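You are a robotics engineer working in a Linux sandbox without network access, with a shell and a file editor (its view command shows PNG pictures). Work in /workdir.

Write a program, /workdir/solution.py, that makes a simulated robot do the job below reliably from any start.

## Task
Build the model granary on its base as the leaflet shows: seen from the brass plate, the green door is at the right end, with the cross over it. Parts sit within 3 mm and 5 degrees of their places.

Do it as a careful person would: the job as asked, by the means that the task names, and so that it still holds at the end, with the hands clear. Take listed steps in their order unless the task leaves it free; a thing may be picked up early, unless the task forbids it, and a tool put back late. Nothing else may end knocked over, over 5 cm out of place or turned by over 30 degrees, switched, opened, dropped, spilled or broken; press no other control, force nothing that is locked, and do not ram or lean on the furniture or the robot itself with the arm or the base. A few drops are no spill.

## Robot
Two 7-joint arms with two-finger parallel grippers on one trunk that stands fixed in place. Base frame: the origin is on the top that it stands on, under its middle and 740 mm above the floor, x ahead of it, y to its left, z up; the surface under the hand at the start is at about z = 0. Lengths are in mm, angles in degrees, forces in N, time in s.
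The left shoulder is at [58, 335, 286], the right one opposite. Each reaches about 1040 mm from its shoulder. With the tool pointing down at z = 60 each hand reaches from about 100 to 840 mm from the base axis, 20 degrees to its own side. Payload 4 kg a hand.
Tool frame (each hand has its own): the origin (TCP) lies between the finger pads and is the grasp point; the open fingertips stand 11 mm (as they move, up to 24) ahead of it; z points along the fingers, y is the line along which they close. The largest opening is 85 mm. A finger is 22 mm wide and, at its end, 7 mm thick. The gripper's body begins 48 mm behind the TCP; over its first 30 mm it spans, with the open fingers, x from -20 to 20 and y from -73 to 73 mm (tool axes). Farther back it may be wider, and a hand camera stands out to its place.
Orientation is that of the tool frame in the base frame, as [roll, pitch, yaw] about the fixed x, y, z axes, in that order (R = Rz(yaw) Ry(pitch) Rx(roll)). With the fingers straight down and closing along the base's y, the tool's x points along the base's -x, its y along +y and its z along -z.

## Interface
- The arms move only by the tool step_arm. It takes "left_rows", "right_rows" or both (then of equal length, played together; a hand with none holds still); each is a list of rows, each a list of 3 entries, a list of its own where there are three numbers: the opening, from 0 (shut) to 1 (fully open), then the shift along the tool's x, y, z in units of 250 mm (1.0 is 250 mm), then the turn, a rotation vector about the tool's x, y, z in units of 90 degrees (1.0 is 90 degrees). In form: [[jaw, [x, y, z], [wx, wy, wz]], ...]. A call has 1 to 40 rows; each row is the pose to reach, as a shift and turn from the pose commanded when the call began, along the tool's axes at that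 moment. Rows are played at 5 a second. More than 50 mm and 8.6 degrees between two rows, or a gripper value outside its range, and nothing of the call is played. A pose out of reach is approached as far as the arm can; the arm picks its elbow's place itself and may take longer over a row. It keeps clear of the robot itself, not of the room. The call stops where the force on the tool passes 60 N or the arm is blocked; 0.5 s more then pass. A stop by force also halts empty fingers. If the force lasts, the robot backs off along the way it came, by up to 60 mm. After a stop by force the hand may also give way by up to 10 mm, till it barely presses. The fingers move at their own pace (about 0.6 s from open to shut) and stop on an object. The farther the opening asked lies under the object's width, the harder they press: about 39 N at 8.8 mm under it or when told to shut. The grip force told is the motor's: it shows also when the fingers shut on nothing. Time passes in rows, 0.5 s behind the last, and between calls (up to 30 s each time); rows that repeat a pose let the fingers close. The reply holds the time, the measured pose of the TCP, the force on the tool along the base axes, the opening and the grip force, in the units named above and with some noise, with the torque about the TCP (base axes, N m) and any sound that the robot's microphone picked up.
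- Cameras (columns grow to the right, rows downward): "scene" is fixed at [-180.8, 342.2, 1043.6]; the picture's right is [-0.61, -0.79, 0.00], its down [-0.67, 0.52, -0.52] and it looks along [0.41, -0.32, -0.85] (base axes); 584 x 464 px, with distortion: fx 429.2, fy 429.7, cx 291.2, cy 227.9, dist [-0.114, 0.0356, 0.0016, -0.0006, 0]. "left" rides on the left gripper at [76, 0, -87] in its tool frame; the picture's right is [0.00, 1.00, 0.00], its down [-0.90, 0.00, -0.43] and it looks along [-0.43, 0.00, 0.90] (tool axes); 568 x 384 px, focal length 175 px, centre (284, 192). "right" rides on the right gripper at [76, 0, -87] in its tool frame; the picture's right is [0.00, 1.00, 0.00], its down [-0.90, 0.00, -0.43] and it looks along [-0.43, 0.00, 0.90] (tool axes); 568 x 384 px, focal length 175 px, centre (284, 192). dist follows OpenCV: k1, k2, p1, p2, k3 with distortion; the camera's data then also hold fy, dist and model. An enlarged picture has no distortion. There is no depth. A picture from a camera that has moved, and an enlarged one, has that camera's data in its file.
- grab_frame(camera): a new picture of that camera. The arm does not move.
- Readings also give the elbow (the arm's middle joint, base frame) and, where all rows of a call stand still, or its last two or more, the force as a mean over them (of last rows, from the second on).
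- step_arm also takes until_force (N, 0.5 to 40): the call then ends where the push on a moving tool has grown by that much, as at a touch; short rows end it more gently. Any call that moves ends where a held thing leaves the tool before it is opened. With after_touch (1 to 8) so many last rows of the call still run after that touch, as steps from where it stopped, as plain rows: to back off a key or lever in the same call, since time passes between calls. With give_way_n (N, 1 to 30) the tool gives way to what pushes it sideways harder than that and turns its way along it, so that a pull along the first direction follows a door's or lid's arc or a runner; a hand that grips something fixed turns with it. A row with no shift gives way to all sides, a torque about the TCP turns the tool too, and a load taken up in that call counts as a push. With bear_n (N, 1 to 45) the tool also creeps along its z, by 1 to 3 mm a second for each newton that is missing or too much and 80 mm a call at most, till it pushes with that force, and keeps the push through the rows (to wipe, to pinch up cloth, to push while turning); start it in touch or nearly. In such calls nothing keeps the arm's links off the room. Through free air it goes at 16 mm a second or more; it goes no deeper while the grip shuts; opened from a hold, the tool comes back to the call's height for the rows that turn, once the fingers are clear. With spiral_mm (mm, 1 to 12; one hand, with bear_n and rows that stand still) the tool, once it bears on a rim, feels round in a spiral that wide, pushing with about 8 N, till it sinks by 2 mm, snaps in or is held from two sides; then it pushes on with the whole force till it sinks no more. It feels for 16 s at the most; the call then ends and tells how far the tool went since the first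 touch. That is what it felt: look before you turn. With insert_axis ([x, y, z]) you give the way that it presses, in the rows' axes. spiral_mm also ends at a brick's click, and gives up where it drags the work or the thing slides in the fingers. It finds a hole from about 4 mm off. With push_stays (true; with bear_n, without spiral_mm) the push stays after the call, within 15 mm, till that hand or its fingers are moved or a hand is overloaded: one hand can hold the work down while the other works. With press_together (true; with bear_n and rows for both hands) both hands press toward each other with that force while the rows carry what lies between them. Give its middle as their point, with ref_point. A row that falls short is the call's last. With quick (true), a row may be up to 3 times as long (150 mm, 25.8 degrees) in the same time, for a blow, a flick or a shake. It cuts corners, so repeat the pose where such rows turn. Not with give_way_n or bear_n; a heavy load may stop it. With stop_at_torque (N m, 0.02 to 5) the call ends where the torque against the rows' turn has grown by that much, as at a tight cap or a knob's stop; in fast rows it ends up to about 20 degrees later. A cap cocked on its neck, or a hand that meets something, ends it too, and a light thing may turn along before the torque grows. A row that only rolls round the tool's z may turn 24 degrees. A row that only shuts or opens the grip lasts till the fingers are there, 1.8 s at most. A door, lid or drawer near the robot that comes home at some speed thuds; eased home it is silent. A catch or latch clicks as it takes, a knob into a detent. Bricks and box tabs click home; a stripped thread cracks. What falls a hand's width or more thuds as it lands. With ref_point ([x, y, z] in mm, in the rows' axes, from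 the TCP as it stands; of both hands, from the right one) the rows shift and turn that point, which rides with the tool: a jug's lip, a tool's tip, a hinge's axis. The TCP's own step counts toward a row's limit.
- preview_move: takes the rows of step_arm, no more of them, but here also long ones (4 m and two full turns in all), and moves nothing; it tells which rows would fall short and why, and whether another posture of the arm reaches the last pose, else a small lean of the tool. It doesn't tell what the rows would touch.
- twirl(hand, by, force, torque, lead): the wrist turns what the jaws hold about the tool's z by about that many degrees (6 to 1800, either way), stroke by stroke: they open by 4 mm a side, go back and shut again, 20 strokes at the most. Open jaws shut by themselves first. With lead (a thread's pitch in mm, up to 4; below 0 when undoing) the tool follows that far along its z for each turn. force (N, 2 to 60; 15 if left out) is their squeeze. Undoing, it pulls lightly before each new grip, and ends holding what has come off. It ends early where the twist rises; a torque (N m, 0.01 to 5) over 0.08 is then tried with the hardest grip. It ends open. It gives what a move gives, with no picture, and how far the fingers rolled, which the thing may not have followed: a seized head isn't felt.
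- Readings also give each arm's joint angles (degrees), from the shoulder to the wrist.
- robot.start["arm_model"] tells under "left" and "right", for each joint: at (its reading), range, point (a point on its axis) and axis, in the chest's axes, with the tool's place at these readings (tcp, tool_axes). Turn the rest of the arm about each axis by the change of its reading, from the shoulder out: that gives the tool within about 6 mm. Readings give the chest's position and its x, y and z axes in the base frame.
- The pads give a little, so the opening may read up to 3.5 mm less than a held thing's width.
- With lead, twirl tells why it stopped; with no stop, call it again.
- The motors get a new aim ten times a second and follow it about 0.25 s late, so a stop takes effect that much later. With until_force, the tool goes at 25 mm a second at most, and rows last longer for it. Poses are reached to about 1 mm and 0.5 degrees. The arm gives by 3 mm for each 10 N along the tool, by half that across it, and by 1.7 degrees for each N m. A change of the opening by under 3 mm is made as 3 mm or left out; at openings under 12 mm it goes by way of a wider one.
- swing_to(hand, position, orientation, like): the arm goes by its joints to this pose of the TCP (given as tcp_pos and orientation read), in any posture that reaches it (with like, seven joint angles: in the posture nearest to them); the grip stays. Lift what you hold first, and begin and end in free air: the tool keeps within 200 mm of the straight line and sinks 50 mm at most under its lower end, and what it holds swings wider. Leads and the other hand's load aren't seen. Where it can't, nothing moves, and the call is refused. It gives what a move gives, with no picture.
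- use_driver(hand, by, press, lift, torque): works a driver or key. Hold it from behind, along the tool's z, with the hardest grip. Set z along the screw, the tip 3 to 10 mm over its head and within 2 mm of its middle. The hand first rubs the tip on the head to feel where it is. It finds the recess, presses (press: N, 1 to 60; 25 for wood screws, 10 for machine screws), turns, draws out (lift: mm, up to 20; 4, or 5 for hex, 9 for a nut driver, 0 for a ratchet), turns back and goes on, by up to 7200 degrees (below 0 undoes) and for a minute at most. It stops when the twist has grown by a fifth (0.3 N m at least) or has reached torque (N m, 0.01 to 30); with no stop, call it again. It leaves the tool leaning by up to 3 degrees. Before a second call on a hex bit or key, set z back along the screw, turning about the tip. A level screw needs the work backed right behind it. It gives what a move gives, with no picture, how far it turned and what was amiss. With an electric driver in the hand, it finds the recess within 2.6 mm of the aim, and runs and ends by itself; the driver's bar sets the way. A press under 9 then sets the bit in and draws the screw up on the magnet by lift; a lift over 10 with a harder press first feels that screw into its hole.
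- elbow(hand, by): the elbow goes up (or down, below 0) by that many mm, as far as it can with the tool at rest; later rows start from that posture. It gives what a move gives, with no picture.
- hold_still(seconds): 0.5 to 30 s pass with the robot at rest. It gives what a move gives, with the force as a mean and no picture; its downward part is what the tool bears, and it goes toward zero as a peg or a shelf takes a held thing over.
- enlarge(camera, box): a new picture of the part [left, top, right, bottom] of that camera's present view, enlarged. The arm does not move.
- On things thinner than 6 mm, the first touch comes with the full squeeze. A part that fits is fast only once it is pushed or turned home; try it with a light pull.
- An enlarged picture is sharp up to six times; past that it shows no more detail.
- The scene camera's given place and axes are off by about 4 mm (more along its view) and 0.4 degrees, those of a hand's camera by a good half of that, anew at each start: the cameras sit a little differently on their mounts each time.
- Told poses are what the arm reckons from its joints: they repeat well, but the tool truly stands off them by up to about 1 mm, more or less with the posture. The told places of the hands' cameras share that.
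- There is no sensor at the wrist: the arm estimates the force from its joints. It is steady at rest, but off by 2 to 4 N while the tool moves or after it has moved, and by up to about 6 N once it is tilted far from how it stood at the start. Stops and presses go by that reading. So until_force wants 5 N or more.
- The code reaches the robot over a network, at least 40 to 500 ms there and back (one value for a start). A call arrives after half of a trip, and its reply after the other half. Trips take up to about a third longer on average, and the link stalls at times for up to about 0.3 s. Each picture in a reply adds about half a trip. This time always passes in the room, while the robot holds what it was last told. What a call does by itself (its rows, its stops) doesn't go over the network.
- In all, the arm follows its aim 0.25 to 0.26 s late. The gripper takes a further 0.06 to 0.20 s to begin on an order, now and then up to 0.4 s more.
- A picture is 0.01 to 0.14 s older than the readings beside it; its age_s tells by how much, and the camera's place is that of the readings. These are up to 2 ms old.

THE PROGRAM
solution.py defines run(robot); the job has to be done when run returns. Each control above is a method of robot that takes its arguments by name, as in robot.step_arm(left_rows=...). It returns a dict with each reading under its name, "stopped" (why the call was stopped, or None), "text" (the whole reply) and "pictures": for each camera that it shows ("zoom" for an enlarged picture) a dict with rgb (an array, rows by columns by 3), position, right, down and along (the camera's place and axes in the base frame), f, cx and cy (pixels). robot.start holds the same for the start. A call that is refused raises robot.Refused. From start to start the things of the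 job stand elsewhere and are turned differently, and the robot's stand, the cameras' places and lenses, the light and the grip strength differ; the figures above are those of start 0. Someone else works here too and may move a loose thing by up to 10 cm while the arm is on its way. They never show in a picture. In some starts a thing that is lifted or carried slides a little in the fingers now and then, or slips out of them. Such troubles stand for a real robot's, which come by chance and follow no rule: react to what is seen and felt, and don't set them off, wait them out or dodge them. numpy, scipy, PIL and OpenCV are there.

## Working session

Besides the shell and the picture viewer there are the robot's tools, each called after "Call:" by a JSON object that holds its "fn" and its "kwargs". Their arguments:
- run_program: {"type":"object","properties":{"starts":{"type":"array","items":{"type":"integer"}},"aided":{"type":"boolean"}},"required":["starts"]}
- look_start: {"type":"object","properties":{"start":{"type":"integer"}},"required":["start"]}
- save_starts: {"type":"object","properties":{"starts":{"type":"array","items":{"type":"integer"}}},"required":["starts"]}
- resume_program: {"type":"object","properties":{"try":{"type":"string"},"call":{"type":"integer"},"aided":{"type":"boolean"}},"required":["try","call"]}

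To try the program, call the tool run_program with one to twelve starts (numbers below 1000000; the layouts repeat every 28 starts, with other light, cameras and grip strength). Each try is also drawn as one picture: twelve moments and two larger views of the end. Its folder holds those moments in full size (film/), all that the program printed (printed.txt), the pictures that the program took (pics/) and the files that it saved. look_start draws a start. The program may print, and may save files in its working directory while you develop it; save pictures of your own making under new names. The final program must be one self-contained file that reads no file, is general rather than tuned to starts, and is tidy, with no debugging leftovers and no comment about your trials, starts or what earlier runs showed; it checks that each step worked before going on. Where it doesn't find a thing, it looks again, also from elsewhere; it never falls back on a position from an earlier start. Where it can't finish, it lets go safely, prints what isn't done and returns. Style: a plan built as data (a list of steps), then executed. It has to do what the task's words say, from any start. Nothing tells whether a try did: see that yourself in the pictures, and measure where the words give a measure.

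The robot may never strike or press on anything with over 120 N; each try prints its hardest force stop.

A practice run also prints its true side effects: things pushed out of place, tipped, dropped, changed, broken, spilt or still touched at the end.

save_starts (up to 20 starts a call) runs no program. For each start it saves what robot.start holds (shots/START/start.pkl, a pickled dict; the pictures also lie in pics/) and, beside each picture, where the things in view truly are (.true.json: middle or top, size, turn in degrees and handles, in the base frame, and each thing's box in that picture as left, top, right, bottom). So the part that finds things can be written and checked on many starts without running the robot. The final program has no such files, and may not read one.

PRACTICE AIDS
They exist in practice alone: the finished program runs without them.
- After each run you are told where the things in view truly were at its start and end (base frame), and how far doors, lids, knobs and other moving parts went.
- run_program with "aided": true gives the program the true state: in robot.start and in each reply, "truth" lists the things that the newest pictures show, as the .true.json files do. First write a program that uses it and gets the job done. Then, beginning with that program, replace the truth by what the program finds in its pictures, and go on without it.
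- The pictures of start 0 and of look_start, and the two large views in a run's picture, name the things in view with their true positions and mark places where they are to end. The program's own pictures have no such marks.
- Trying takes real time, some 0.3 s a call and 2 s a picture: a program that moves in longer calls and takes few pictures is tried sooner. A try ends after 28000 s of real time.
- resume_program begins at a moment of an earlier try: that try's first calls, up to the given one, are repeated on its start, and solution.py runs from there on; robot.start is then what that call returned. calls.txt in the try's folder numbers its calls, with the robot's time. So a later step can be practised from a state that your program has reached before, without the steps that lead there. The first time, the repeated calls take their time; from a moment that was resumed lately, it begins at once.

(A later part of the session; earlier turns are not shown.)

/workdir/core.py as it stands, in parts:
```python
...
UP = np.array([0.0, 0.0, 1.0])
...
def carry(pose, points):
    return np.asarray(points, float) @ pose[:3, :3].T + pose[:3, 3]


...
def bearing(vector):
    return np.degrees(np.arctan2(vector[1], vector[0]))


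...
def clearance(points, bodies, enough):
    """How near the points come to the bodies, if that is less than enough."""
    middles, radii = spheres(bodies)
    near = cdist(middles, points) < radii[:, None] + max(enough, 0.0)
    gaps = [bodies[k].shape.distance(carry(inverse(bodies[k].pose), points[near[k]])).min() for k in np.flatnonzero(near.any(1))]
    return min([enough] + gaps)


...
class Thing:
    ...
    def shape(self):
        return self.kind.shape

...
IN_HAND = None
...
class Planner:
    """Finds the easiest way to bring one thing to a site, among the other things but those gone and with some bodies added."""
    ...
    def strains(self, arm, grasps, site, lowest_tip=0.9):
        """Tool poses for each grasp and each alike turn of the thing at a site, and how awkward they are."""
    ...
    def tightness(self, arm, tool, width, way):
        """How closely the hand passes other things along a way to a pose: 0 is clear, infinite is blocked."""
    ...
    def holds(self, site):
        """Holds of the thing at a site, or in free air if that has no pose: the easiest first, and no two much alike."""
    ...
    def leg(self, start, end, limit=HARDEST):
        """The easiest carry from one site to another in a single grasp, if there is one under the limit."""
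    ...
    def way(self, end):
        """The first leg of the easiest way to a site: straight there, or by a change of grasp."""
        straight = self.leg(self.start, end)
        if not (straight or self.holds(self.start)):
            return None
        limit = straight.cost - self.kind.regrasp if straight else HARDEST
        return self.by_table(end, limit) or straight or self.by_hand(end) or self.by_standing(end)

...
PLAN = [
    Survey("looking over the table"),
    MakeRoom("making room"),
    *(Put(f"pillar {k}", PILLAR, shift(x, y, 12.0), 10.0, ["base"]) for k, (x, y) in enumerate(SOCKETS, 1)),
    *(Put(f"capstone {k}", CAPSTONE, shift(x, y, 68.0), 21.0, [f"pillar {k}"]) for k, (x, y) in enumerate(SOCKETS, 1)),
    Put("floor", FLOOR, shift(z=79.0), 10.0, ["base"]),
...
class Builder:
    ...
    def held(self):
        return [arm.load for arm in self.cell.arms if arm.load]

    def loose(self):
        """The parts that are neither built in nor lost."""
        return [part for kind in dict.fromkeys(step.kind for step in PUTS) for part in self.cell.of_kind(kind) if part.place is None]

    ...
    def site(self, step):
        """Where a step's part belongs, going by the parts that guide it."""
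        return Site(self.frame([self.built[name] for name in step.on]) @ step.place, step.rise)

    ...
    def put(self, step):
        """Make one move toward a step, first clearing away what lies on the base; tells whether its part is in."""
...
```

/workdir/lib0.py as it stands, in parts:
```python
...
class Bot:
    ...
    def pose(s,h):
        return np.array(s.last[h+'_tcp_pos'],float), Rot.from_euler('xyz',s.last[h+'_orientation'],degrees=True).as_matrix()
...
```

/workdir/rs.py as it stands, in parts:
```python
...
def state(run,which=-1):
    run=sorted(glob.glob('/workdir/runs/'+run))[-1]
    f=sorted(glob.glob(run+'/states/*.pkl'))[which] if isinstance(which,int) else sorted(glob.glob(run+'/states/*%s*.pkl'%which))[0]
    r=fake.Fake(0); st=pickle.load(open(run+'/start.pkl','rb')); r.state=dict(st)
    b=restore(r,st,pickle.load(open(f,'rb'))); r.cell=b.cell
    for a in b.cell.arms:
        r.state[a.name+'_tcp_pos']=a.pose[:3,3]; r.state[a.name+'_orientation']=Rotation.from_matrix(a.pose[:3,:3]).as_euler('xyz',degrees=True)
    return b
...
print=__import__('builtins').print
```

```bash
cd /workdir && cat src/k_build.py; cat rs.py; cat t119.py
```

```text
# ---------------------------------------------------------------- handling parts

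TOUCH = 7.0


def surroundings(body, margin):
    """The corners of a box round a body."""
    corners = body.shape.corners
    return carry(body.pose, box(*zip(corners.min(0) - margin, corners.max(0) + margin)))


def nearest_alike(kind, pose, other):
    """Of the turns of a pose that look alike, the one nearest to another pose."""
    return min(pose @ kind.symmetries, key=lambda alike: apart(alike, other)[1])


def slid(start, end):
    """The pose reached by sliding on a level top from one pose toward another."""
    return nudge(start, offset(start, end) * [1, 1, 0, 0, 0, 1])


class Hands:
    """Measures, takes, passes and sets down parts, each time by sight and then by feel."""

    def __init__(self, cell):
        self.cell = cell

    def measure(self, thing, views, wide, fine, *guesses):
        """Correct a thing's pose from the views, beginning where it was and at any other guesses.
        A built thing keeps its pose if it is hidden, or if searches for it have twice led back to the same doubt."""
        arms = self.cell.arms
        others = self.cell.bodies(thing, *(arm.load for arm in arms)) + [body for arm in arms if arm.waits for body in arm.bodies()]
        fits = [fit(Body(thing.shape, pose), views, others, freedom(wide), freedom(fine)) for pose in (thing.pose, *guesses)]
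        found = max(fits, key=lambda one: one.support + 0.03 * (one is fits[0]))
        doubt = bareness(Body(thing.shape, found.pose), views, [gable.body for gable in self.cell.of_kind(DOOR_GABLE)])
        if found.support - doubt >= PLAIN_SIGHT and found.count >= 12:
            self.cell.relocate(thing, found.pose if thing.place is None else slid(thing.place, found.pose))
            thing.doubts = 0
        elif thing.place is None or found.count >= 12 and thing.doubts < 2:
            thing.doubts += 1
            raise Lost(thing)

    def measure_loose(self, thing, views, ends_free=True):
        """Measure a thing that is to be taken.  Slats and tiles are easily mistaken for ends, so a wall goes by its rack if it can."""
        steps = (-12, -6, 6, 12) if thing.kind in (WALL, ROOF) and ends_free else ()
        guesses = [thing.pose @ shift(x) for x in steps]
        guesses += [arm.swung(angle) for arm in self.cell.arms if arm.load is thing for angle in arm.swings(70, 10)]
        if thing.kind is WALL and thing.carrier:
            self.measure_loose(thing.carrier, views)
            self.measure(thing, views, (1.2, 1.2, 1.5, 0, 0, 0.5), (1, 1, 1.5, 0, 0, 1))
        elif plumb(thing.pose):
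            self.measure(thing, views, (5, 5, 2, 0, 0, 15 if thing.kind.small else 3), (3, 3, 1.5, 0, 0, 5), *guesses)
        else:
            self.measure(thing, views, (5, 5, 3, *[10 if thing.kind.small else 4] * 3), (3, 3, 1.5, 5, 5, 5), *guesses)
            thing.pose = thing.kind.settled(thing.pose)

    def sight_whole(self, arm, touched):
        """Fit the held part in one picture: it may well have slid down, but it seldom swings round the pads unless it is overhung."""
        shape, pose, pads = arm.load.shape, arm.pose @ arm.held, arm.pose @ PADS
        slide = np.r_[unit(UP - arm.pose[2, 1] * arm.pose[:3, 1]), 0.0, 0.0, 0.0]
        swings, odds = arm.swings(26, 13), 0.1 if arm.overhung() else 0.2
        likely = [pose, nudge(pose, -8.0 * slide), *(map(arm.swung, swings) if arm.overhung() else ())]
        view = arm.photograph(np.vstack([surroundings(Body(shape, one), 6.0) for one in likely]))
        view.screens = view.screens[:2]

        def slid_down(drop):
            wide = np.column_stack([7 * slide, freedom((2.5, 0.7, 1, 0, 0, 0), pads)])
            fine = np.column_stack([2 * slide, freedom((0.5, 0.5, 0.3, 0.5, 0.15, 0.5), pads)])
            return fit(Body(shape, nudge(pose, -drop * slide)), [view], [], wide, fine)

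        def swung_by(angle, wide=(4, 0.7, 5, 1, 8, 1)):
            start = arm.swung(angle)
            return fit(Body(shape, start), [view], [], *(freedom(slack, pads, (pads - start)[:3, 3]) for slack in (wide, (2, 0.5, 2, 1, 3, 1))))

        def best_swing():
            return max(map(swung_by, swings), key=lambda one: one.support)

        found = slid_down(0)
        for lead, guess, *amounts in (0.06, slid_down, 10), (0.1, slid_down, 20), (0.15, swung_by, 0, (1.5, 1, 1.5, 3.5, 2, 3.5)), (odds, best_swing):
            if found.support + lead < 0.95:
                other = guess(*amounts)
                if other.support > found.support + (lead if found.support >= PLAIN_SIGHT else lead / 2):
                    found = other
        return self.tell_side(found, view) if arm.load.kind is CAPSTONE and not touched else found, view

    def tell_side(self, found, view):
        """A capstone's rim looks the same either way up: see on which side its hole fits better."""
        poses = found.pose, found.pose @ shift(z=RIM) @ turn(x=180.0)
        same, flipped = (fit(Body(CAPSTONE.shape, pose), [view], [], freedom((2, 2, 2, 4, 4, 4)), freedom((2, 2, 2, 3, 3, 3))) for pose in poses)
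        return flipped if flipped.support > max(same.support, PLAIN_SIGHT) + 0.05 else found

    def sight_edge(self, arm, touched):
        """Fit a wall that is held edge-on in close-ups.  It may have slid; it has hardly tipped unless it was touched or hangs off its middle."""
        pose, pads, whole = arm.pose @ arm.held, arm.pose @ PADS, arm.view_from(arm.pose)
        points = np.vstack([edge_points(Body(WALL.shape, pose), whole, [], 2.0)[0], carry(arm.pose, oblong(22, 6, 24))])
        rows = whole.project(points)[:, 1]
        bands = [points[(rows >= top) & (rows < bottom)] for top, bottom in itertools.pairwise(np.linspace(rows.min(), 220.0, 4))]
        views = [arm.photograph(np.vstack([band + 8.0 * UP, band - 12.0 * UP]), margin=6.0) for band in bands if len(band)]
        for view in views:
            view.screens = view.screens[:2]

        def fitted(start, wide, fine=(0.7, 0.5, 10, 0.2, 10, 0.5)):
            return fit(Body(WALL.shape, start), views, [], *(freedom(slack, start, (pads - start)[:3, 3]) for slack in (wide, fine)))

        slid_down = fitted(pose, (0.7, 0.7, 10, 0, 0, 0), (0.7, 0.5, 6, 0.2, 0.1, 0.5))
        tipped = fitted(pose, (0.7, 0.7, 0, 0, 12, 0), (0.7, 0.5, 0.2, 0.2, 6, 0.5))
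        lead = 0.005 if touched or abs((inverse(pose) @ pads)[0, 3]) > 10.0 else 0.06
        found = tipped if tipped.support > slid_down.support + lead else slid_down
        starts = [found.pose] + [arm.swung(angle) for angle in (12, -12, 24, -24, 36, -36) if found.support < 0.7]
        others = [fitted(start, (0.7, 0.7, 4, 0, 6, 0)) for start in starts]
        for far in (14, 3.5):
            others.append(fitted(pose, (far, 0.5, far, 0, 0, 0), (6, 0.5, 6, 0.2, 0.1, 0.5)))
            pose = others[-1].pose
        return max(found, *others, key=lambda one: one.support + 0.04 * (one is found)), views[0]

    def measure_load(self, arm, touched=False):
        """Correct how the held part sits in the fingers; returns a picture of it."""
        part = arm.load
        found, view = (self.sight_edge if part.kind is WALL and arm.width < 10.0 else self.sight_whole)(arm, touched)
        as_expected = apart(found.pose, arm.pose @ arm.held)[0] < 1.5
        if found.support + 0.1 * as_expected < PLAIN_SIGHT:
            part.unwanted = True
            raise Trouble(f"the {part.kind.name} does not sit in the fingers as it should")
        arm.held, part.pose = inverse(arm.pose) @ found.pose, found.pose
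        return view

    def tell_tenon(self, arm, view):
        """The pinnacle looks the same from four sides but for its tenon: see which way that stands out against the table."""
        part = arm.load
        masks = [view.silhouette([Body(part.shape, part.pose @ turn(z=yaw))]) for yaw in (0.0, 90.0)]
        votes = [(50.0 - paints(view)[..., 0])[ndimage.binary_erosion(one & ~other)].sum() for one, other in (masks, masks[::-1])]
        if votes[1] > votes[0]:
            arm.held = arm.held @ turn(z=90.0)
            part.pose = arm.pose @ arm.held

    def vantages(self, arm, hover, things, region):
        """Free poses beside the hover; first those from which the camera sees most of the things' edges within a region, lengthwise and across."""
        obstacles, low, high = self.cell.obstacles(arm), region.min(0), region.max(0)

        def merit(pose):
            view, seen = arm.view_from(pose), 0.0
            for thing in things:
                points, stretch = edge_points(thing.body, view, self.cell.bodies(thing, arm.load), 5.0)
                inside = ((points > low) & (points < high)).all(1)
                sizes = inside * np.linalg.norm(stretch, axis=1) / np.linalg.norm(points - view.eye, axis=1)
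                across = unit(np.cross(stretch, points - view.eye))[:, :2]
                seen += abs(np.linalg.det(sizes * across.T @ across)) ** 0.25
            return seen / np.sqrt(1.0 + arm.postures([pose])[0][0])

        ways = itertools.product((50.0, 120.0, 190.0) if (high - low).max() > 200.0 else (50.0,), range(0, 360, 45), (15.0, 50.0))
        poses = sorted((shift(*carry(turn(z=heading), [far, 0.0, lift])) @ hover for far, heading, lift in ways), key=merit, reverse=True)
        return (pose for pose in poses if self.cell.room(arm, pose, arm.hand(pose, arm.width), obstacles, 14.0) >= 14.0)

    def side_view(self, arm, hover, things, region, *onward):
        """A picture of a region from beside the hover, in a list that is empty if the arm gets to no such place."""
        poses = itertools.islice(self.vantages(arm, hover, things, region), 3)
        return [arm.photograph(region)] if any(self.cell.follow_route(arm, pose, list(onward)) for pose in poses) else []

    def approach(self, arm, tool, way, things, region):
        """Go to the start of a way to a pose by a second point of view; returns the pictures of a region from both."""
        hover = shift(*way) @ tool
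        self.cell.give_way(arm)
        views = self.side_view(arm, hover, things, region, hover, tool)
        self.cell.travel(arm, hover, tool)
        return views + [arm.photograph(region)]

    def two_views(self, arm, things, region):
        """Pictures of a region from where the hand is, and from beside there."""
        return [arm.photograph(region), *self.side_view(arm, arm.aim, things, region)]

    def descend(self, arm, tool, step, vias=()):
        """Go to a pose by feel, straight or by way of others; returns how far short of it a touch ended the move."""
        path = [pose for leg in itertools.pairwise([arm.aim, *vias, tool]) for pose in between(*leg, step)]
        return apart(arm.pose, tool)[0] if arm.follow(path, until_force=TOUCH) else 0.0

    def reach_for(self, thing, hold):
        """Bring the open hand up to a thing, and measure that."""
        arm = hold.arm
        depth = engagement(thing.body, hold.tool, hold.grasp.width, hold.exit)
        arm.set_jaw(hold.grasp.width + GAP)
        views = self.approach(arm, hold.tool, (max(depth, 0.0) + HOVER) * hold.exit, [thing], surroundings(thing.body, 18.0))
        self.measure_loose(thing, views, hold.site.rise < 30.0)
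        thing.pose = nearest_alike(thing.kind, thing.pose, hold.site.pose)

    def shut_on(self, thing, hold):
        """Bring the open fingers round a thing by feel, shut them, and see by the opening that they have it."""
        arm, width, tool = hold.arm, hold.grasp.width, thing.pose @ inverse(hold.site.pose) @ hold.tool
        depth = engagement(thing.body, tool, width, hold.exit)
        hover = shift(*(depth + HOVER) * hold.exit) @ tool
        arm.home_in(shift(*(depth + 6.0) * hold.exit) @ tool, 15.0)
        if self.descend(arm, tool, 5.0) > 2.0:
            arm.move(hover, 15.0)
            arm.shunned.append(tool)
            raise Lost(thing, "is not clear for the fingers")
        missed = offset(np.eye(4), inverse(tool) @ arm.pose)[:3] * [1, 0, 1]
        arm.set_jaw(width - 10.0)
        if abs(arm.width - width) > 4.0:
            arm.set_jaw(max(width, arm.width) + GAP)
            arm.move(hover, 15.0)
            raise Lost(thing)
        arm.load, arm.grasp = thing, hold.grasp
        arm.held = inverse(tool @ shift(*missed)) @ thing.pose

    def release(self, arm, thing, exit_=UP):
        """Let go, and draw the fingers clear."""
        arm.load = None
        arm.set_jaw(arm.grasp.width + GAP)
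        arm.move(shift(*(engagement(thing.body, arm.aim, arm.width, exit_) + HOVER) * exit_) @ arm.aim, 12.0)

    def pick(self, part, hold):
        arm = hold.arm
        self.reach_for(part, hold)
        self.shut_on(part, hold)
        part.carrier, part.origin, part.stuck = None, part.pose, False
        arm.move(shift(z=max(hold.site.rise, 8.0)) @ arm.aim, 4.0)
        arm.move(shift(*(HOVER if hold.exit is UP else 2 * HOVER) * hold.exit) @ arm.aim, 12.0)
        view = self.measure_load(arm)
        if part.kind is PINNACLE:
            self.tell_tenon(arm, view)

    def hand_over(self, part, giver, taker):
        """Hold the part out, and let go once the other hand has it."""
        self.cell.travel(giver.arm, giver.tool)
        part.pose, giver.arm.waits = giver.site.pose, True
        try:
            self.reach_for(part, taker)
            giver.arm.held = inverse(giver.arm.pose) @ part.pose
            self.target(part, giver.site)
            self.shut_on(part, taker)
            self.release(giver.arm, part, giver.exit)
        finally:
            giver.arm.waits = False
            part.unwanted |= part.doubts >= 2
        self.measure_load(taker.arm)

    def target(self, part, site):
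        """The pose at a site for a part that is held over it; one that has turned in the fingers needs its move planned anew."""
        target = nearest_alike(part.kind, site.pose, part.pose)
        part.turned = apart(target, part.pose)[1] > 12.0
        if part.turned:
            raise Trouble(f"the {part.kind.name} has turned in the fingers")
        return target

    def set_down(self, part, hold):
        """Lower the held part on to the table."""
        arm = hold.arm
        self.cell.travel(arm, shift(*HOVER * (hold.exit + 0.3 * UP)) @ hold.tool, hold.tool)
        with contextlib.suppress(Trouble):
            self.measure_load(arm)
        target = self.target(part, hold.site)
        if not self.descend(arm, shift(z=6.0) @ target @ inverse(arm.held), 4.0):
            self.descend(arm, shift(z=-1.0) @ target @ inverse(arm.held), 1.2)
        self.release(arm, part, hold.exit)
        part.pose, part.unwanted = target, False

    def goes_in(self, arm, target, height, step, vias=()):
        """Lower the held part by feel to a height over its place; tells whether it got there, or nearly."""
        part = arm.load
        if self.descend(arm, shift(z=height) @ target @ inverse(arm.held), step, vias) > 3.0 or height > 0.0:
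            with contextlib.suppress(Trouble):
                self.measure_load(arm, touched=True)
        error = offset(shift(z=height) @ target, part.pose)
        return error[2] < 6.0 and np.linalg.norm(error[3:5]) < 3.5

    def insert(self, arm, site, vias):
        """Lower the held part into its place and let go; a small one that meets a rim feels round for its hole."""
        part = arm.load
        self.measure_load(arm)
        target = self.target(part, site)
        first, *vias = (shift(*site.pose[:3, :3] @ via) @ target @ inverse(arm.held) for via in vias or [(site.rise + 3.0) * UP])
        arm.home_in(first)
        entered = self.goes_in(arm, target, max(site.rise - 14.0, -0.3), 1.2, vias)
        if not entered and part.kind.small:
            arm.follow([arm.aim] * 2, bear_n=8.0, spiral_mm=2.5, insert_axis=(-UP @ arm.aim[:3, :3]).tolist())
            entered = self.goes_in(arm, slid(target, part.pose), -0.3, 1.2)
        elif entered and site.rise > 14.0:
            entered = self.goes_in(arm, target, -0.3, 2.5)
        if not entered:
            arm.move(shift(z=site.rise + HOVER + target[2, 3] - part.pose[2, 3]) @ arm.aim, 8.0)
            part.refusals += 1
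            part.unwanted |= part.refusals % (4 if part.kind is PINNACLE else 2) == 0
            if part.kind is PINNACLE and part.refusals % 2 == 0:
                arm.held = arm.held @ turn(z=90.0)
            raise Trouble(f"the {part.kind.name} does not go in")
        part.unwanted = False
        self.release(arm, part)

    def sits_true(self, arm, part, place):
        """Whether a part is seen to sit level and right down in its place."""
        self.measure(part, self.two_views(arm, [part], surroundings(part.body, 15.0)), (3, 3, 3, 3, 3, 3), (2, 2, 1, 1, 1, 2), place)
        part.pose = nearest_alike(part.kind, part.pose, place)
        error = offset(place, part.pose)
        return max(np.linalg.norm(error[:2]), abs(error[2]), np.linalg.norm(error[3:5])) < 4.0

    def slide(self, rack, leg):
        """Slide a rack a little way over the table."""
        arm = leg.pick.arm
        self.reach_for(rack, leg.pick)
        self.shut_on(rack, leg.pick)
        arm.load, rack.shifted = None, True
        move = offset(arm.aim, shift(z=0.5) @ slid(rack.pose, leg.put.site.pose) @ inverse(arm.held))
        arm.follow([nudge(arm.aim, move * share) for share in np.linspace(0.0, 1.0, 20)], until_force=20.0)
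        self.cell.relocate(rack, slid(rack.pose, arm.pose @ arm.held))
        self.release(arm, rack, leg.put.exit)
        self.measure(rack, self.two_views(arm, [rack], surroundings(rack.body, 20.0)), (12, 12, 0, 0, 0, 8), (3, 3, 0, 0, 0, 3))

    def push(self, part, leg):
        """Push a lying part along with the shut fingers, and look where it has got to."""
        arm = leg.pick.arm
        arm.set_jaw(0.0)
        self.cell.travel(arm, shift(z=2 * HOVER) @ leg.pick.tool, leg.pick.tool, leg.put.tool)
        if not self.descend(arm, leg.pick.tool, 4.0):
            self.descend(arm, leg.put.tool, 5.0)
            part.pose = shift(*(arm.pose - leg.pick.tool)[:2, 3]) @ part.pose
        arm.move(shift(*2 * HOVER * UP - 5.0 * unit((leg.put.tool - leg.pick.tool)[:3, 3])) @ arm.aim, 12.0)
        self.cell.search(part)

    def put_aside(self, part, added=()):
        """Set the held part on the open table, clear also of some added bodies."""
        leg = Planner(self.cell, part, added=added).aside()
        if leg is None:
            raise Trouble(f"there is no place for the {part.kind.name}")
        self.set_down(part, leg.put)

    def withdraw(self):
        """Put down whatever a hand still holds, and take both hands clear."""
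        for arm in sorted(self.cell.arms, key=lambda arm: arm.load is None):
            with contextlib.suppress(Trouble):
                if arm.load:
                    self.put_aside(arm.load)
            with contextlib.suppress(Trouble):
                if arm.load:
                    self.descend(arm, shift(z=-lowest(arm.load.body)) @ arm.aim, 4.0)
                    self.release(arm, arm.load)
            with contextlib.suppress(Trouble):
                self.cell.park(arm)


"offline: restore a saved state with the fake robot"
import sys,glob,pickle
src=open('/workdir/core.py').read()+open('/workdir/devlog.py').read()
exec(compile(src,'core+devlog','exec'))
log=lambda *a: None
import fake
SAVE[0]=False
def state(run,which=-1):
    run=sorted(glob.glob('/workdir/runs/'+run))[-1]
    f=sorted(glob.glob(run+'/states/*.pkl'))[which] if isinstance(which,int) else sorted(glob.glob(run+'/states/*%s*.pkl'%which))[0]
    r=fake.Fake(0); st=pickle.load(open(run+'/start.pkl','rb')); r.state=dict(st)
    b=restore(r,st,pickle.load(open(f,'rb'))); r.cell=b.cell
    for a in b.cell.arms:
        r.state[a.name+'_tcp_pos']=a.pose[:3,3]; r.state[a.name+'_orientation']=Rotation.from_matrix(a.pose[:3,:3]).as_euler('xyz',degrees=True)
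    return b
def views_of(run,b,lo,hi):
    run=sorted(glob.glob('/workdir/runs/'+run))[-1]; c=b.cell; W={a:[] for a in c.arms}
    old=[(a.pose,a.elbow,a.width) for a in c.arms]
    for f in sorted(glob.glob(run+'/views/*.pkl')):
        if lo<=int(f[-8:-4])<=hi:
            d=pickle.load(open(f,'rb')); P=d['pose']; arm=[a for a in c.arms if a.name==d['hand']][0]
            v=View(dict(rgb=cv2.imdecode(d['jpg'],-1),right=P[:3,0],down=P[:3,1],along=P[:3,2],position=P[:3,3],f=d['focus'],cx=d['centre'][0]+.5,cy=d['centre'][1]+.5),arm.mount,[Body(s,d['tool']) for s in gripper(d['width'])])
            v.tint=arm.tint; v.extra=d; v.name='%d %s'%(d['n'],d['hand'])
            for a,(p,e,w) in zip(c.arms,d['arms']): a.pose,a.elbow,a.width=p,e,w
            W[arm].append(c.screened(arm,v))
    for a,(p,e,w) in zip(c.arms,old): a.pose,a.elbow,a.width=p,e,w
    return W
def crops(V,p,bodies,half=45,sc=3,n=4,images=None):
    import dev; ims=[]
    for k,v in enumerate(V):
        u=v.project(np.array(p,float))
        if v.shows(u,5):
            if images is not None: keep=v.rgb; v.rgb=(np.clip(images[k]@np.array([[0,1,0],[1,0,0],[1,1,0],[1,1,1.]]),0,1)*255).astype(np.uint8)
            im=cv2.copyMakeBorder(dev.draw(v,bodies,sc=sc),half*sc,half*sc,half*sc,half*sc,cv2.BORDER_CONSTANT); x,y=(u*sc).astype(int)
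            if images is not None: v.rgb=keep
            im=im[y:y+2*half*sc,x:x+2*half*sc].copy(); cv2.putText(im,v.name,(3,14),0,.5,(255,0,255),1); ims.append(im)
    return ims
print=__import__('builtins').print
from pl import *
import time,sys
p=Plain('054_start114'); c=p.c; b=p.b; p.build('pinnacle')
for a in c.arms: a.pose=a.aim=c.rests[a]; a.elbow=a.postures([a.pose])[1][0]
pin=[t for t in c.things if t.kind is PINNACLE][0]; pin.pose=pickle.load(open('/tmp/pin114.pkl','rb')); pin.lost=False; pin.carrier=None
B=b.built['base'].pose; H=b.hands; t0=time.time()
def say(*a): print('%.0fs'%(time.time()-t0),*a,flush=True)
def pick(part,hold): say('pick',part.kind.name,hold.arm.name,round(hold.cost,1)); a=hold.arm; a.load,a.grasp,a.held=part,hold.grasp,inverse(hold.tool)@part.pose; part.carrier=None; part.stuck=False
def set_down(part,hold): part.pose=hold.site.pose; part.unwanted=False; hold.arm.load=None; say('  down',carry(inverse(B),part.pose[:3,3]).round(),part.pose[:3,2])
def push(part,leg): part.pose=part.kind.fallen(shift(*(leg.put.tool-leg.pick.tool)[:3,3])@part.pose); say('push',part.kind.name,leg.pick.arm.name,leg.cost,carry(inverse(B),part.pose[:3,3]).round())
def seat(part,hold,step): say('seat',step.name); part.pose,part.place,part.carrier=hold.site.pose,step.place,b.built['base']; b.built[step.name]=part; hold.arm.load=None; return True
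def hand_over(part,g,t): say('hand over'); g.arm.load=None; part.pose=t.site.pose; pick(part,t)
H.pick,H.set_down,H.push,H.hand_over,b.seat,b.centre=pick,set_down,push,hand_over,seat,lambda s:True
b.recover=lambda t: sys.exit()
b.work()
```

```bash
cd /workdir && export OMP_NUM_THREADS=1 && ls runs/056_start119*/states | sed -n 1,200p | tr '\n' ' ' | cut -c1-1500; cat > t122.py <<'E'
from rs import *
b=state('056_start119','0351'); c=b.cell
print(PLAN[b.done].name, list(b.built))
base=b.built['base']; print('base',base.pose[:3,3].round(),bearing(base.pose[:,0]))
for t in c.things:
    stray=clearance(carry(t.pose, t.shape.corners) * [1, 1, 0] + 10 * UP, [base.body], 0.0)
    print(t.kind.name,t.pose[:3,3].round(),t.pose[:3,2].round(2),'unw',t.unwanted,'stuck',t.stuck,'lost',t.lost,'place',t.place is not None, round(stray,1))
E
python3 t122.py
```

```text
0086_making_room.pkl 0086_pillar_1.pkl 0104_pillar_1.pkl 0119_pillar_2.pkl 0132_pillar_2.pkl 0150_pillar_3.pkl 0166_pillar_3.pkl 0182_pillar_4.pkl 0198_pillar_4.pkl 0217_pillar_5.pkl 0231_pillar_5.pkl 0233_recover.pkl 0250_pillar_5.pkl 0264_pillar_5.pkl 0274_pillar_5.pkl 0290_pillar_5.pkl 0308_pillar_5.pkl 0324_pillar_5.pkl 0331_pillar_5.pkl 0344_pillar_5.pkl 0351_pillar_5.pkl 0364_pillar_5.pkl 0371_pillar_5.pkl 0386_pillar_5.pkl 0393_pillar_5.pkl 0408_pillar_5.pkl 0415_pillar_5.pkl 0428_pillar_5.pkl 0435_pillar_5.pkl 0449_pillar_5.pkl 0456_pillar_5.pkl 0469_pillar_5.pkl 0476_pillar_5.pkl 0489_pillar_5.pkl 0496_pillar_5.pkl 0510_pillar_5.pkl 0517_pillar_5.pkl 0530_pillar_5.pkl 0537_pillar_5.pkl 0550_pillar_5.pkl 0557_pillar_5.pkl 0570_pillar_5.pkl 0577_pillar_5.pkl 0593_pillar_5.pkl 0600_pillar_5.pkl 0613_pillar_5.pkl 0620_pillar_5.pkl 0634_pillar_5.pkl 0641_pillar_5.pkl 0654_pillar_5.pkl 0661_pillar_5.pkl 0674_pillar_5.pkl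 0681_pillar_5.pkl 0694_pillar_5.pkl 0701_pillar_5.pkl 0714_pillar_5.pkl 0721_pillar_5.pkl 0734_pillar_5.pkl 0741_pillar_5.pkl 0755_pillar_5.pkl 0762_pillar_5.pkl 0775_pillar_5.pkl 0782_pillar_5.pkl 0797_pillar_5.pkl 0804_pillar_5.pkl 0817_pillar_5.pkl 0824_pillar_5.pkl 0838_pillar_5.pkl 0850_end.pkl 
pillar 5 ['base', 'pillar 1', 'pillar 2', 'pillar 3', 'pillar 4']
base [153. 172.   0.] 168.61187787550932
leaflet [659. 248.   0.] [0. 0. 1.] unw False stuck False lost False place False 0.0
base [153. 172.   0.] [0. 0. 1.] unw False stuck False lost False place True -0.0
roof [624. 642.   0.] [0. 0. 1.] unw False stuck False lost False place False 0.0
floor [275. -55.   0.] [0. 0. 1.] unw False stuck False lost False place False 0.0
wall rack [ 553. -102.    0.] [0. 0. 1.] unw False stuck False lost False place False 0.0
tray [258. 485.   0.] [0. 0. 1.] unw False stuck False lost False place False 0.0
gable rack [ 405. -102.    0.] [0. 0. 1.] unw False stuck False lost False place False 0.0
pillar [235. 185.  12.] [0. 0. 1.] unw False stuck False lost False place True -10.0
pillar [158. 201.  12.] [0. 0. 1.] unw False stuck False lost False place True -10.0
pillar [224. 129.  12.] [0. 0. 1.] unw False stuck False lost False place True -10.0
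pillar [451. 440.  12.] [-0.71  0.71 -0.06] unw False stuck False lost False place False 0.0
pillar [174. 292.   0.] [0. 0. 1.] unw False stuck False lost False place False 0.0
pillar [148. 145.  12.] [0. 0. 1.] unw False stuck False lost False place True -10.0
capstone [367. 424.   0.] [0. 0. 1.] unw False stuck False lost False place False 0.0
capstone [227. 669.   0.] [0. 0. 1.] unw False stuck False lost False place False 0.0
capstone [349. 691.   0.] [0. 0. 1.] unw False stuck False lost False place False 0.0
capstone [502. 673.   0.] [0. 0. 1.] unw False stuck False lost False place False 0.0
capstone [145. 419.   0.] [0. 0. 1.] unw False stuck False lost False place False 0.0
capstone [401. 784.   0.] [0. 0. 1.] unw False stuck False lost False place False 0.0
cross [505. 179.   0.] [0. 0. 1.] unw False stuck False lost False place False 0.0
pinnacle [139.  15.   0.] [0. 0. 1.] unw False stuck False lost False place False 0.0
wall [ 533. -102.    5.] [0. 0. 1.] unw False stuck False lost False place False 0.0
wall [ 573. -102.    5.] [0. 0. 1.] unw False stuck False lost False place False 0.0
door gable [411. -75.  17.] [0. 0. 1.] unw False stuck False lost False place False 0.0
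plain gable [ 399. -129.   17.] [0. 0. 1.] unw False stuck False lost False place False 0.0
```

```bash
cd /workdir && export OMP_NUM_THREADS=1 && cat > t122.py <<'E'
from rs import *
def show(l):
    if not l: return None
    f=lambda h: None if h is None or h.tool is None else (h.arm.name, round(h.cost,1), h.site.pose[:3,3].round(), h.tool[:3,2].round(2), h.grasp.tool[:3,3].round())
    return round(l.cost,1), f(l.pick), f(l.put)
for call in ('0308','0324','0331','0344','0351','0364','0371','0386'):
    b=state('056_start119',call); c=b.cell
    step=PLAN[b.done]; site=b.site(step)
    for part in (b.held() or [p for p in b.loose() if p.kind is step.kind]):
        P=Planner(c,part)
        print(call,part.pose[:3,3].round(),'held' if part in b.held() else '', 'site',site.pose[:3,3].round(),'regrasp',part.kind.regrasp)
        print('   straight',show(P.leg(P.start,site)))
        print('   way',show(P.way(site)))
E
python3 t122.py
```

```text
0308 [451. 440.  12.]  site [ 83. 216.  12.] regrasp 8.0
   straight None
   way (np.float64(0.7), ('left', np.float64(0.0), array([451., 440.,  12.]), array([ 0.05, -0.05, -1.  ]), array([  0., -17.,  44.])), ('left', np.float64(0.0), array([347., 194.,  12.]), array([-0.05,  0.05, -1.  ]), array([  0., -17.,  44.])))
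0308 [361. 537.   0.]  site [ 83. 216.  12.] regrasp 8.0
   straight (np.float64(1.5), ('left', np.float64(0.5), array([361., 537.,   0.]), array([-0.49,  0.08, -0.87]), array([-0.,  2., 55.])), ('left', np.float64(0.5), array([ 83., 216.,  12.]), array([ 0.1 ,  0.49, -0.87]), array([-0.,  2., 55.])))
   way (np.float64(1.5), ('left', np.float64(0.5), array([361., 537.,   0.]), array([-0.49,  0.08, -0.87]), array([-0.,  2., 55.])), ('left', np.float64(0.5), array([ 83., 216.,  12.]), array([ 0.1 ,  0.49, -0.87]), array([-0.,  2., 55.])))
0324 [361. 538.  30.] held site [ 83. 216.  12.] regrasp 8.0
   straight None
   way (np.float64(0.5), None, ('left', np.float64(0.5), array([224., 342.,   0.]), array([-0.5 ,  0.01, -0.86]), array([-1., -2., 55.])))
0331 [451. 440.  12.]  site [ 83. 216.  12.] regrasp 8.0
   straight None
   way (np.float64(0.7), ('left', np.float64(0.0), array([451., 440.,  12.]), array([ 0.05, -0.05, -1.  ]), array([  0., -17.,  44.])), ('left', np.float64(0.0), array([347., 194.,  12.]), array([-0.05,  0.05, -1.  ]), array([  0., -17.,  44.])))
0331 [224. 342.   0.]  site [ 83. 216.  12.] regrasp 8.0
   straight (np.float64(1.5), ('left', np.float64(0.5), array([224., 342.,   0.]), array([-0.5 ,  0.  , -0.87]), array([-0.,  2., 55.])), ('left', np.float64(0.5), array([ 83., 216.,  12.]), array([ 0.1 ,  0.49, -0.87]), array([-0.,  2., 55.])))
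   way (np.float64(1.5), ('left', np.float64(0.5), array([224., 342.,   0.]), array([-0.5 ,  0.  , -0.87]), array([-0.,  2., 55.])), ('left', np.float64(0.5), array([ 83., 216.,  12.]), array([ 0.1 ,  0.49, -0.87]), array([-0.,  2., 55.])))
0344 [225. 343.  30.] held site [ 83. 216.  12.] regrasp 8.0
   straight None
   way (np.float64(0.5), None, ('left', np.float64(0.5), array([174., 292.,   0.]), array([-0.5 ,  0.01, -0.86]), array([-1., -1., 55.])))
0351 [451. 440.  12.]  site [ 83. 216.  12.] regrasp 8.0
   straight None
   way (np.float64(0.7), ('left', np.float64(0.0), array([451., 440.,  12.]), array([ 0.05, -0.05, -1.  ]), array([  0., -17.,  44.])), ('left', np.float64(0.0), array([347., 194.,  12.]), array([-0.05,  0.05, -1.  ]), array([  0., -17.,  44.])))
0351 [174. 292.   0.]  site [ 83. 216.  12.] regrasp 8.0
   straight (np.float64(1.5), ('left', np.float64(0.5), array([174., 292.,   0.]), array([-0.5 ,  0.  , -0.87]), array([-0.,  2., 55.])), ('left', np.float64(0.5), array([ 83., 216.,  12.]), array([ 0.1 ,  0.49, -0.87]), array([-0.,  2., 55.])))
   way (np.float64(1.5), ('left', np.float64(0.5), array([174., 292.,   0.]), array([-0.5 ,  0.  , -0.87]), array([-0.,  2., 55.])), ('left', np.float64(0.5), array([ 83., 216.,  12.]), array([ 0.1 ,  0.49, -0.87]), array([-0.,  2., 55.])))
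0364 [173. 293.  30.] held site [ 83. 216.  12.] regrasp 8.0
   straight None
   way (np.float64(0.5), None, ('left', np.float64(0.5), array([174., 292.,   0.]), array([-0.5 ,  0.01, -0.87]), array([-1., -1., 56.])))
0371 [451. 440.  12.]  site [ 83. 216.  12.] regrasp 8.0
   straight None
   way (np.float64(0.7), ('left', np.float64(0.0), array([451., 440.,  12.]), array([ 0.05, -0.05, -1.  ]), array([  0., -17.,  44.])), ('left', np.float64(0.0), array([347., 194.,  12.]), array([-0.05,  0.05, -1.  ]), array([  0., -17.,  44.])))
0371 [174. 292.   0.]  site [ 83. 216.  12.] regrasp 8.0
   straight (np.float64(1.5), ('left', np.float64(0.5), array([174., 292.,   0.]), array([-0.5 ,  0.  , -0.87]), array([-0.,  2., 55.])), ('left', np.float64(0.5), array([ 83., 216.,  12.]), array([ 0.1 ,  0.49, -0.87]), array([-0.,  2., 55.])))
   way (np.float64(1.5), ('left', np.float64(0.5), array([174., 292.,   0.]), array([-0.5 ,  0.  , -0.87]), array([-0.,  2., 55.])), ('left', np.float64(0.5), array([ 83., 216.,  12.]), array([ 0.1 ,  0.49, -0.87]), array([-0.,  2., 55.])))
0386 [173. 292.  30.] held site [ 83. 216.  12.] regrasp 8.0
   straight None
   way (np.float64(0.5), None, ('left', np.float64(0.5), array([174., 292.,   0.]), array([-0.5 ,  0.01, -0.87]), array([-1., -1., 56.])))
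```

```bash
cd /workdir && export OMP_NUM_THREADS=1 && cat src/f_arm.py
```

```text
# ---------------------------------------------------------------- one arm

UPPER_ARM, FOREARM, FULL_REACH = 421.0, 314.5, 728.0


def between(start, end, step, angle=7.0):
    """Poses along the straight way from one pose to another, at most a step and an angle apart; the last is included."""
    move = offset(start, end)
    count = int(max(1, np.ceil(np.linalg.norm(move[:3]) / step), np.ceil(np.linalg.norm(move[3:]) / angle)))
    return [nudge(start, move * k / count) for k in range(1, count + 1)]


class Arm:
    """Moves one hand, and takes its pictures."""

    def __init__(self, robot, name):
        self.robot, self.name = robot, name
        model = robot.start["arm_model"][name]
        self.shoulder = np.array([*model["point"][0][:2], model["point"][1][2]]) + robot.start["chest position"]
        self.side = np.sign(self.shoulder[1])
        self.column = Shape([loft(*(circle(98, z, *self.shoulder[:2], 12) for z in (0, 335)))])
        self.mount = np.eye(4)
        self.tint = self.load = self.held = self.grasp = None
        self.shunned, self.waits = [], False
        self.read(robot.start)
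        self.aim, self.jaw = self.pose, min(self.width, OPENING)
        self.lens = inverse(self.pose) @ View(robot.start["pictures"][name]).told

    def read(self, reply):
        self.pose = shift(*reply[self.name + "_tcp_pos"])
        self.pose[:3, :3] = Rotation.from_euler("xyz", reply[self.name + "_orientation"], degrees=True).as_matrix()
        self.width = reply[self.name + "_gripper_width"]
        self.squeeze = reply[self.name + "_finger_force"]
        self.force = np.array(reply[self.name + "_ft_force"])
        self.joints = np.array(reply[self.name + "_joint angles"])
        self.elbow = np.array(reply[self.name + "_elbow"])

    def rows(self, poses):
        rows, spin = [], np.zeros(3)
        for pose in poses:
            move = offset(np.eye(4), inverse(self.aim) @ pose)
            spin = min((move[3:] + 360.0 * k * unit(move[3:]) for k in (0, -1, 1)), key=lambda s: np.linalg.norm(s - spin))
            rows.append([self.jaw / OPENING, (move[:3] / 250).tolist(), (spin / 90).tolist()])
        return {self.name + "_rows": rows}

    def can_follow(self, poses):
        """Whether the robot's own preview finds the poses in reach and clear of itself."""
        try:
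            reply = self.robot.preview_move(**self.rows(poses))
        except self.robot.Refused:
            return False
        return not any("short" in key for key in reply)

    def follow(self, poses, **options):
        """Play the poses as rows; returns why the arm stopped early, if it did."""
        poses = [pose for leg in itertools.pairwise([self.aim, *poses]) for pose in between(*leg, 49.0, 8.4)]
        while poses:
            count = next((k for k, pose in enumerate(poses[:40]) if apart(self.aim, pose)[1] > 120.0), 40)
            part, poses = poses[:count], poses[count:]
            reply = self.robot.step_arm(**self.rows(part), **options)
            self.read(reply)
            distance, angle = apart(self.pose, part[-1])
            stopped = reply["stopped"] or ("fell short" if distance > 4.0 + 0.02 * apart(self.aim, self.pose)[0] or angle > 2.0 else None)
            self.aim = self.pose if stopped or distance > 4.0 or options.get("bear_n") else part[-1]
            self.watch_load(stopped)
            if stopped:
                return stopped
        return None

    def watch_load(self, stopped):
        """Keep up with where the held part is, and notice if it has gone."""
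        if self.load:
            part = self.load
            part.pose = self.pose @ self.held
            if self.width < self.grasp.width - 4.5 or "left the tool" in (stopped or ""):
                self.load = None
                raise Lost(part, "slipped out of the fingers")

    def pinch(self):
        """The middle of where the pads touch the held part, as a pose in the tool's frame."""
        points, tip = carry(self.held, self.load.shape.skin(3.0)), fingertip(self.width)
        touching = (np.abs(np.abs(points - (tip - 18.75) * UP) - [0.0, self.width / 2, 0.0]) < [11.5, 2.5, 19.25]).all(1)
        return shift(*points[touching].mean(0)) if touching.any() else PADS

    def swung(self, angle):
        """The held part's pose after a swing round the pinch."""
        return self.pose @ self.pinch() @ turn(y=angle) @ inverse(self.pinch()) @ self.held

    def overhang(self):
        """From the pinch to the held part's middle, along the tool's x and z."""
        return carry(inverse(self.pinch()) @ self.held, self.load.shape.centre)[::2]

    def overhung(self):
        """Whether a part is held so far off its middle that its weight may swing it."""
        return bool(self.load) and np.hypot(*self.overhang()) > 43.0

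    def swings(self, span, step):
        """Angles by which the held part may have swung: a span either way, or if overhung from a span past the fingers right up to the camera."""
        return np.arange(-span, 121, step) - np.degrees(np.arctan2(*self.overhang())) if self.overhung() else np.arange(-span, span + 1, step)

    def move(self, goal, step=40.0, **options):
        return self.follow(between(self.aim, goal, step), **options)

    def home_in(self, goal, step=8.0):
        """Move to a pose, and take up what the readings then show to be left."""
        for _ in range(5):
            self.move(goal, step)
            error = offset(self.pose, goal)
            if np.abs(error[:2] @ self.level_axes()).max() < 0.55 and np.abs(error[3:]).max() < 0.45:
                return
            self.aim = self.pose

    def level_axes(self):
        """The line of closing and the one across it, on the table's plane."""
        return turn(z=bearing(self.pose[:, 1]))[:2, :2]

    def set_jaw(self, width):
        self.jaw = float(np.clip(width, 0.0, OPENING))
        self.follow([self.aim])

    def untwist(self):
        """Bring the elbow back over the line from shoulder to wrist; the tool ends where it began."""
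        like = self.joints.copy()
        like[0], like[2] = -self.side * bearing(carry(self.aim, -WRIST * UP) - self.shoulder), 0.0
        angles = Rotation.from_matrix(self.aim[:3, :3]).as_euler("xyz", degrees=True)
        try:
            reply = self.robot.swing_to(hand=self.name, position=self.aim[:3, 3].tolist(), orientation=angles.tolist(), like=like.tolist())
        except self.robot.Refused:
            return
        self.read(reply)
        self.aim = self.pose if reply["stopped"] else self.aim
        self.watch_load(reply["stopped"])

    def polar(self, pose):
        """A pose about the shoulder: radius, azimuth, height, the tool's lean (two) and its spin from mid range."""
        reach = pose[:2, 3] - self.shoulder[:2]
        local = turn(z=-bearing(reach)) @ pose
        axis = np.cross(-UP, local[:3, 2])
        lean = unit(axis) * np.degrees(np.arctan2(np.linalg.norm(axis), -local[2, 2]))
        spin = bearing((turn(*-lean) @ local)[:3, 0])
        return np.array([np.linalg.norm(reach), bearing(reach), pose[2, 3], lean[0], lean[1], spin])

    def cartesian(self, polar):
        radius, azimuth, height, lean_x, lean_y, spin = polar
        foot = shift(*self.shoulder[:2]) @ turn(z=azimuth) @ shift(radius, 0.0, height)
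        return foot @ turn(lean_x, lean_y) @ turn(z=spin + 180.0) @ DOWN

    def wound(self, pose, spin):
        """A pose in polar form, its spin counted the way round that comes nearest to a spin of the wrist."""
        polar = self.polar(pose)
        polar[5] = spin + wrap(polar[5] - spin)
        return polar

    def polar_now(self):
        return self.wound(self.aim, -self.side * (self.joints[6] + self.joints[4] * np.cos(np.radians(self.joints[5]))))

    def arc(self, start, end, rate=1.0):
        """Poses from one polar pose to another, so many to a row's length; the last is included."""
        change, lean = end - start, np.radians(max(17.0, *(np.linalg.norm(polar[3:5]) for polar in (start, end))))
        length = np.linalg.norm([change[0], np.radians(change[1]) * max(start[0], end[0]), change[2]])
        angle = np.linalg.norm(change[3:5]) + abs(change[5] + change[1]) + lean * abs(change[1])
        count = int(np.ceil(rate * max(length / 42.0, angle / 7.5)))
        return [self.cartesian(start + change * k / count) for k in range(1, count + 1)]

    def raised(self, polar, height):
        """The polar pose at another height, drawn in as far as the arm's reach asks."""
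        polar = np.array([polar[0], polar[1], height, *polar[3:]])
        while polar[0] > 400.0 and np.linalg.norm(carry(self.cartesian(polar), -WRIST * UP) - self.shoulder) > FULL_REACH - 3.0:
            polar[0] -= 5.0
        return polar

    def swivelled(self, poses, swivel):
        """For tool poses and swivels of the elbow: the wrist's three angles, its distance from the shoulder, and the elbow's place."""
        poses, swivel = np.asarray(poses)[:, None], np.radians(swivel)[:, None]
        tool = poses[..., :3, 2]
        reach = poses[..., :3, 3] - WRIST * tool - self.shoulder
        span = np.linalg.norm(reach, axis=-1, keepdims=True)
        ahead = reach / span
        side = unit(np.cross(UP, ahead))
        out = np.minimum((span ** 2 + UPPER_ARM ** 2 - FOREARM ** 2) / (2 * span), UPPER_ARM - 0.1)
        elbow = out * ahead + np.sqrt(UPPER_ARM ** 2 - out ** 2) * (np.cos(swivel) * np.cross(ahead, side) + np.sin(swivel) * side)
        fore = unit(reach - elbow)
        hinge, wrist = unit(np.cross(elbow, fore)), unit(np.cross(fore, tool))
        roll, bend = np.arccos(np.clip([(hinge * wrist).sum(-1), (fore * tool).sum(-1)], -1, 1))
        spin = np.arctan2((wrist * poses[..., :3, 0]).sum(-1), -(wrist * poses[..., :3, 1]).sum(-1))
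        return *np.degrees([roll, bend, spin]), span[..., 0], self.shoulder + elbow

    def postures(self, poses):
        """For tool poses: how awkward the best posture is (0 is easy, infinite is none), its elbow's place and its wrist's spin."""
        swivel = np.arange(-60.0, 61.0, 10.0)
        roll, bend, spin, span, elbow = self.swivelled(poses, swivel)
        cost = (swivel / 68.75) ** 2 + (roll / 120.0) ** 2
        for excess in ((20.0 - bend) / 15.0, (bend - 100.0) / 12.0, (abs(spin) - 135.0) / 25.0, (span - 700.0) / 28.0, (275.0 - span) / 23.0):
            cost += np.maximum(excess, 0.0) ** 2
        cost[(roll > 160.0) | (bend > 113.0) | (abs(spin) > 168.0) | (span < 252.0) | (span > FULL_REACH)] = np.inf
        best = np.arange(len(cost)), cost.argmin(1)
        return cost[best], elbow[best], spin[best]

    def at_ease(self, pose):
        """Whether the wrist is well bent and far from the end of its turn, so that the elbow has no cause to swing out."""
        _, bend, spin, _, _ = self.swivelled([pose], [0.0])
        return bend.item() > 30.0 and abs(spin.item()) < 120.0

    def strain(self, poses, hovers):
        """How awkward it is to work at tool poses, coming from others."""
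        strain = np.maximum(self.postures(poses)[0], self.postures(hovers)[0])
        strain += (np.maximum(-self.side * poses[:, 1, 3] - 40.0, 0.0) / 110.0) ** 2
        for shunned in self.shunned:
            near = np.linalg.norm(poses[:, :2, 3] - shunned[:2, 3], axis=1) < 70.0
            strain += near * np.where(np.einsum("kij,ij->k", poses[:, :3, :3], shunned[:3, :3]) > 2.9, 30.0, 6.0)
        return strain

    def links(self, pose, elbow):
        """The arm from the table to the wrist."""
        pieces = [self.column.corners, strut(self.shoulder, elbow, 120), strut(elbow, carry(pose, -WRIST * UP), 110)]
        return Body(Shape(pieces), np.eye(4))

    def hand(self, pose, width):
        """The gripper at a pose, with what it holds."""
        bodies = [Body(shape, pose) for shape in gripper(width)]
        return bodies + ([Body(self.load.shape, pose @ self.held)] if self.load else [])

    def bodies(self):
        """The whole arm as it stands."""
        return [self.links(self.pose, self.elbow)] + [Body(shape, self.pose) for shape in (*gripper(self.width), CAMERA_CASE)]

    def view_from(self, pose):
        """A blank view with the tool at a pose, to tell what it would show."""
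        axes = dict(zip(("right", "down", "along", "position"), (pose @ self.lens)[:3].T))
        blank = dict(axes, rgb=np.zeros((384, 568, 3), np.uint8), f=175.3, cx=284.0, cy=192.0)
        return View(blank, self.mount, self.hand(pose, self.width))

    def enlarge(self, box_):
        reply = self.robot.enlarge(camera=self.name, box=[float(side) for side in box_])
        view = View(reply["pictures"]["zoom"], self.mount)
        self.pose = view.told @ inverse(self.lens)
        view.screens = self.hand(self.pose, self.width)
        view.tint = self.tint
        return view

    def photograph(self, points, margin=0.0):
        """A picture enlarged as far as it can be with the points, and a margin of pixels, in it."""
        whole = self.view_from(self.pose)
        pixels = np.clip(whole.project(points), 0, whole.size)
        half = whole.size / 2 * np.clip(((np.ptp(pixels, axis=0) + 2 * margin) / whole.size).max(), 1 / 6, 1.0)
        middle = np.clip((pixels.min(0) + pixels.max(0)) / 2, half, whole.size - half)
        return self.enlarge([*(middle - half), *(middle + half)])
```

```bash
cd /workdir && export OMP_NUM_THREADS=1 && cat > t123.py <<'E'
from rs import *
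b=state('056_start119','0344'); c=b.cell
step=PLAN[b.done]; site=b.site(step)
part=b.held()[0]; P=Planner(c,part)
pick,=P.holds(IN_HAND)
(tools,),(strains,)=P.strains(pick.arm,[pick.grasp],site,lowest_tip=-3.0)
print(len(part.kind.symmetries))
for t,s in zip(tools,strains):
    print(t[:3,2].round(2),t[:3,0].round(2),round(s,1), P.tightness(pick.arm,t,pick.grasp.width,40*UP) if np.isfinite(s) else '')
print(pick.grasp.tool.round(2))
b=state('056_start119','0331'); c=b.cell
part=[p for p in b.loose() if p.kind is step.kind][1]; P=Planner(c,part); l=P.leg(P.start,site); print(l.put.tool.round(2), l.put.grasp.tool.round(2))
E
python3 t123.py
```

```text
4
[-0.1  -0.49 -0.86] [ 0.17  0.85 -0.5 ] inf 
[ 0.49 -0.1  -0.86] [-0.85  0.17 -0.5 ] inf 
[ 0.1   0.49 -0.86] [-0.17 -0.85 -0.5 ] 0.5 inf
[-0.49  0.1  -0.86] [ 0.85 -0.17 -0.5 ] inf 
[[ 0.   -1.    0.01 -0.71]
 [-0.86  0.    0.5  -1.34]
 [-0.5  -0.01 -0.86 55.42]
 [ 0.    0.    0.    1.  ]]
[[ -0.17  -0.98   0.1   82.42]
 [ -0.85   0.2    0.49 214.93]
 [ -0.5    0.    -0.87  66.63]
 [  0.     0.     0.     1.  ]] [[-0.    1.    0.   -0.  ]
 [ 0.87  0.   -0.5   1.52]
 [-0.5   0.   -0.87 54.63]
 [ 0.    0.    0.    1.  ]]
```

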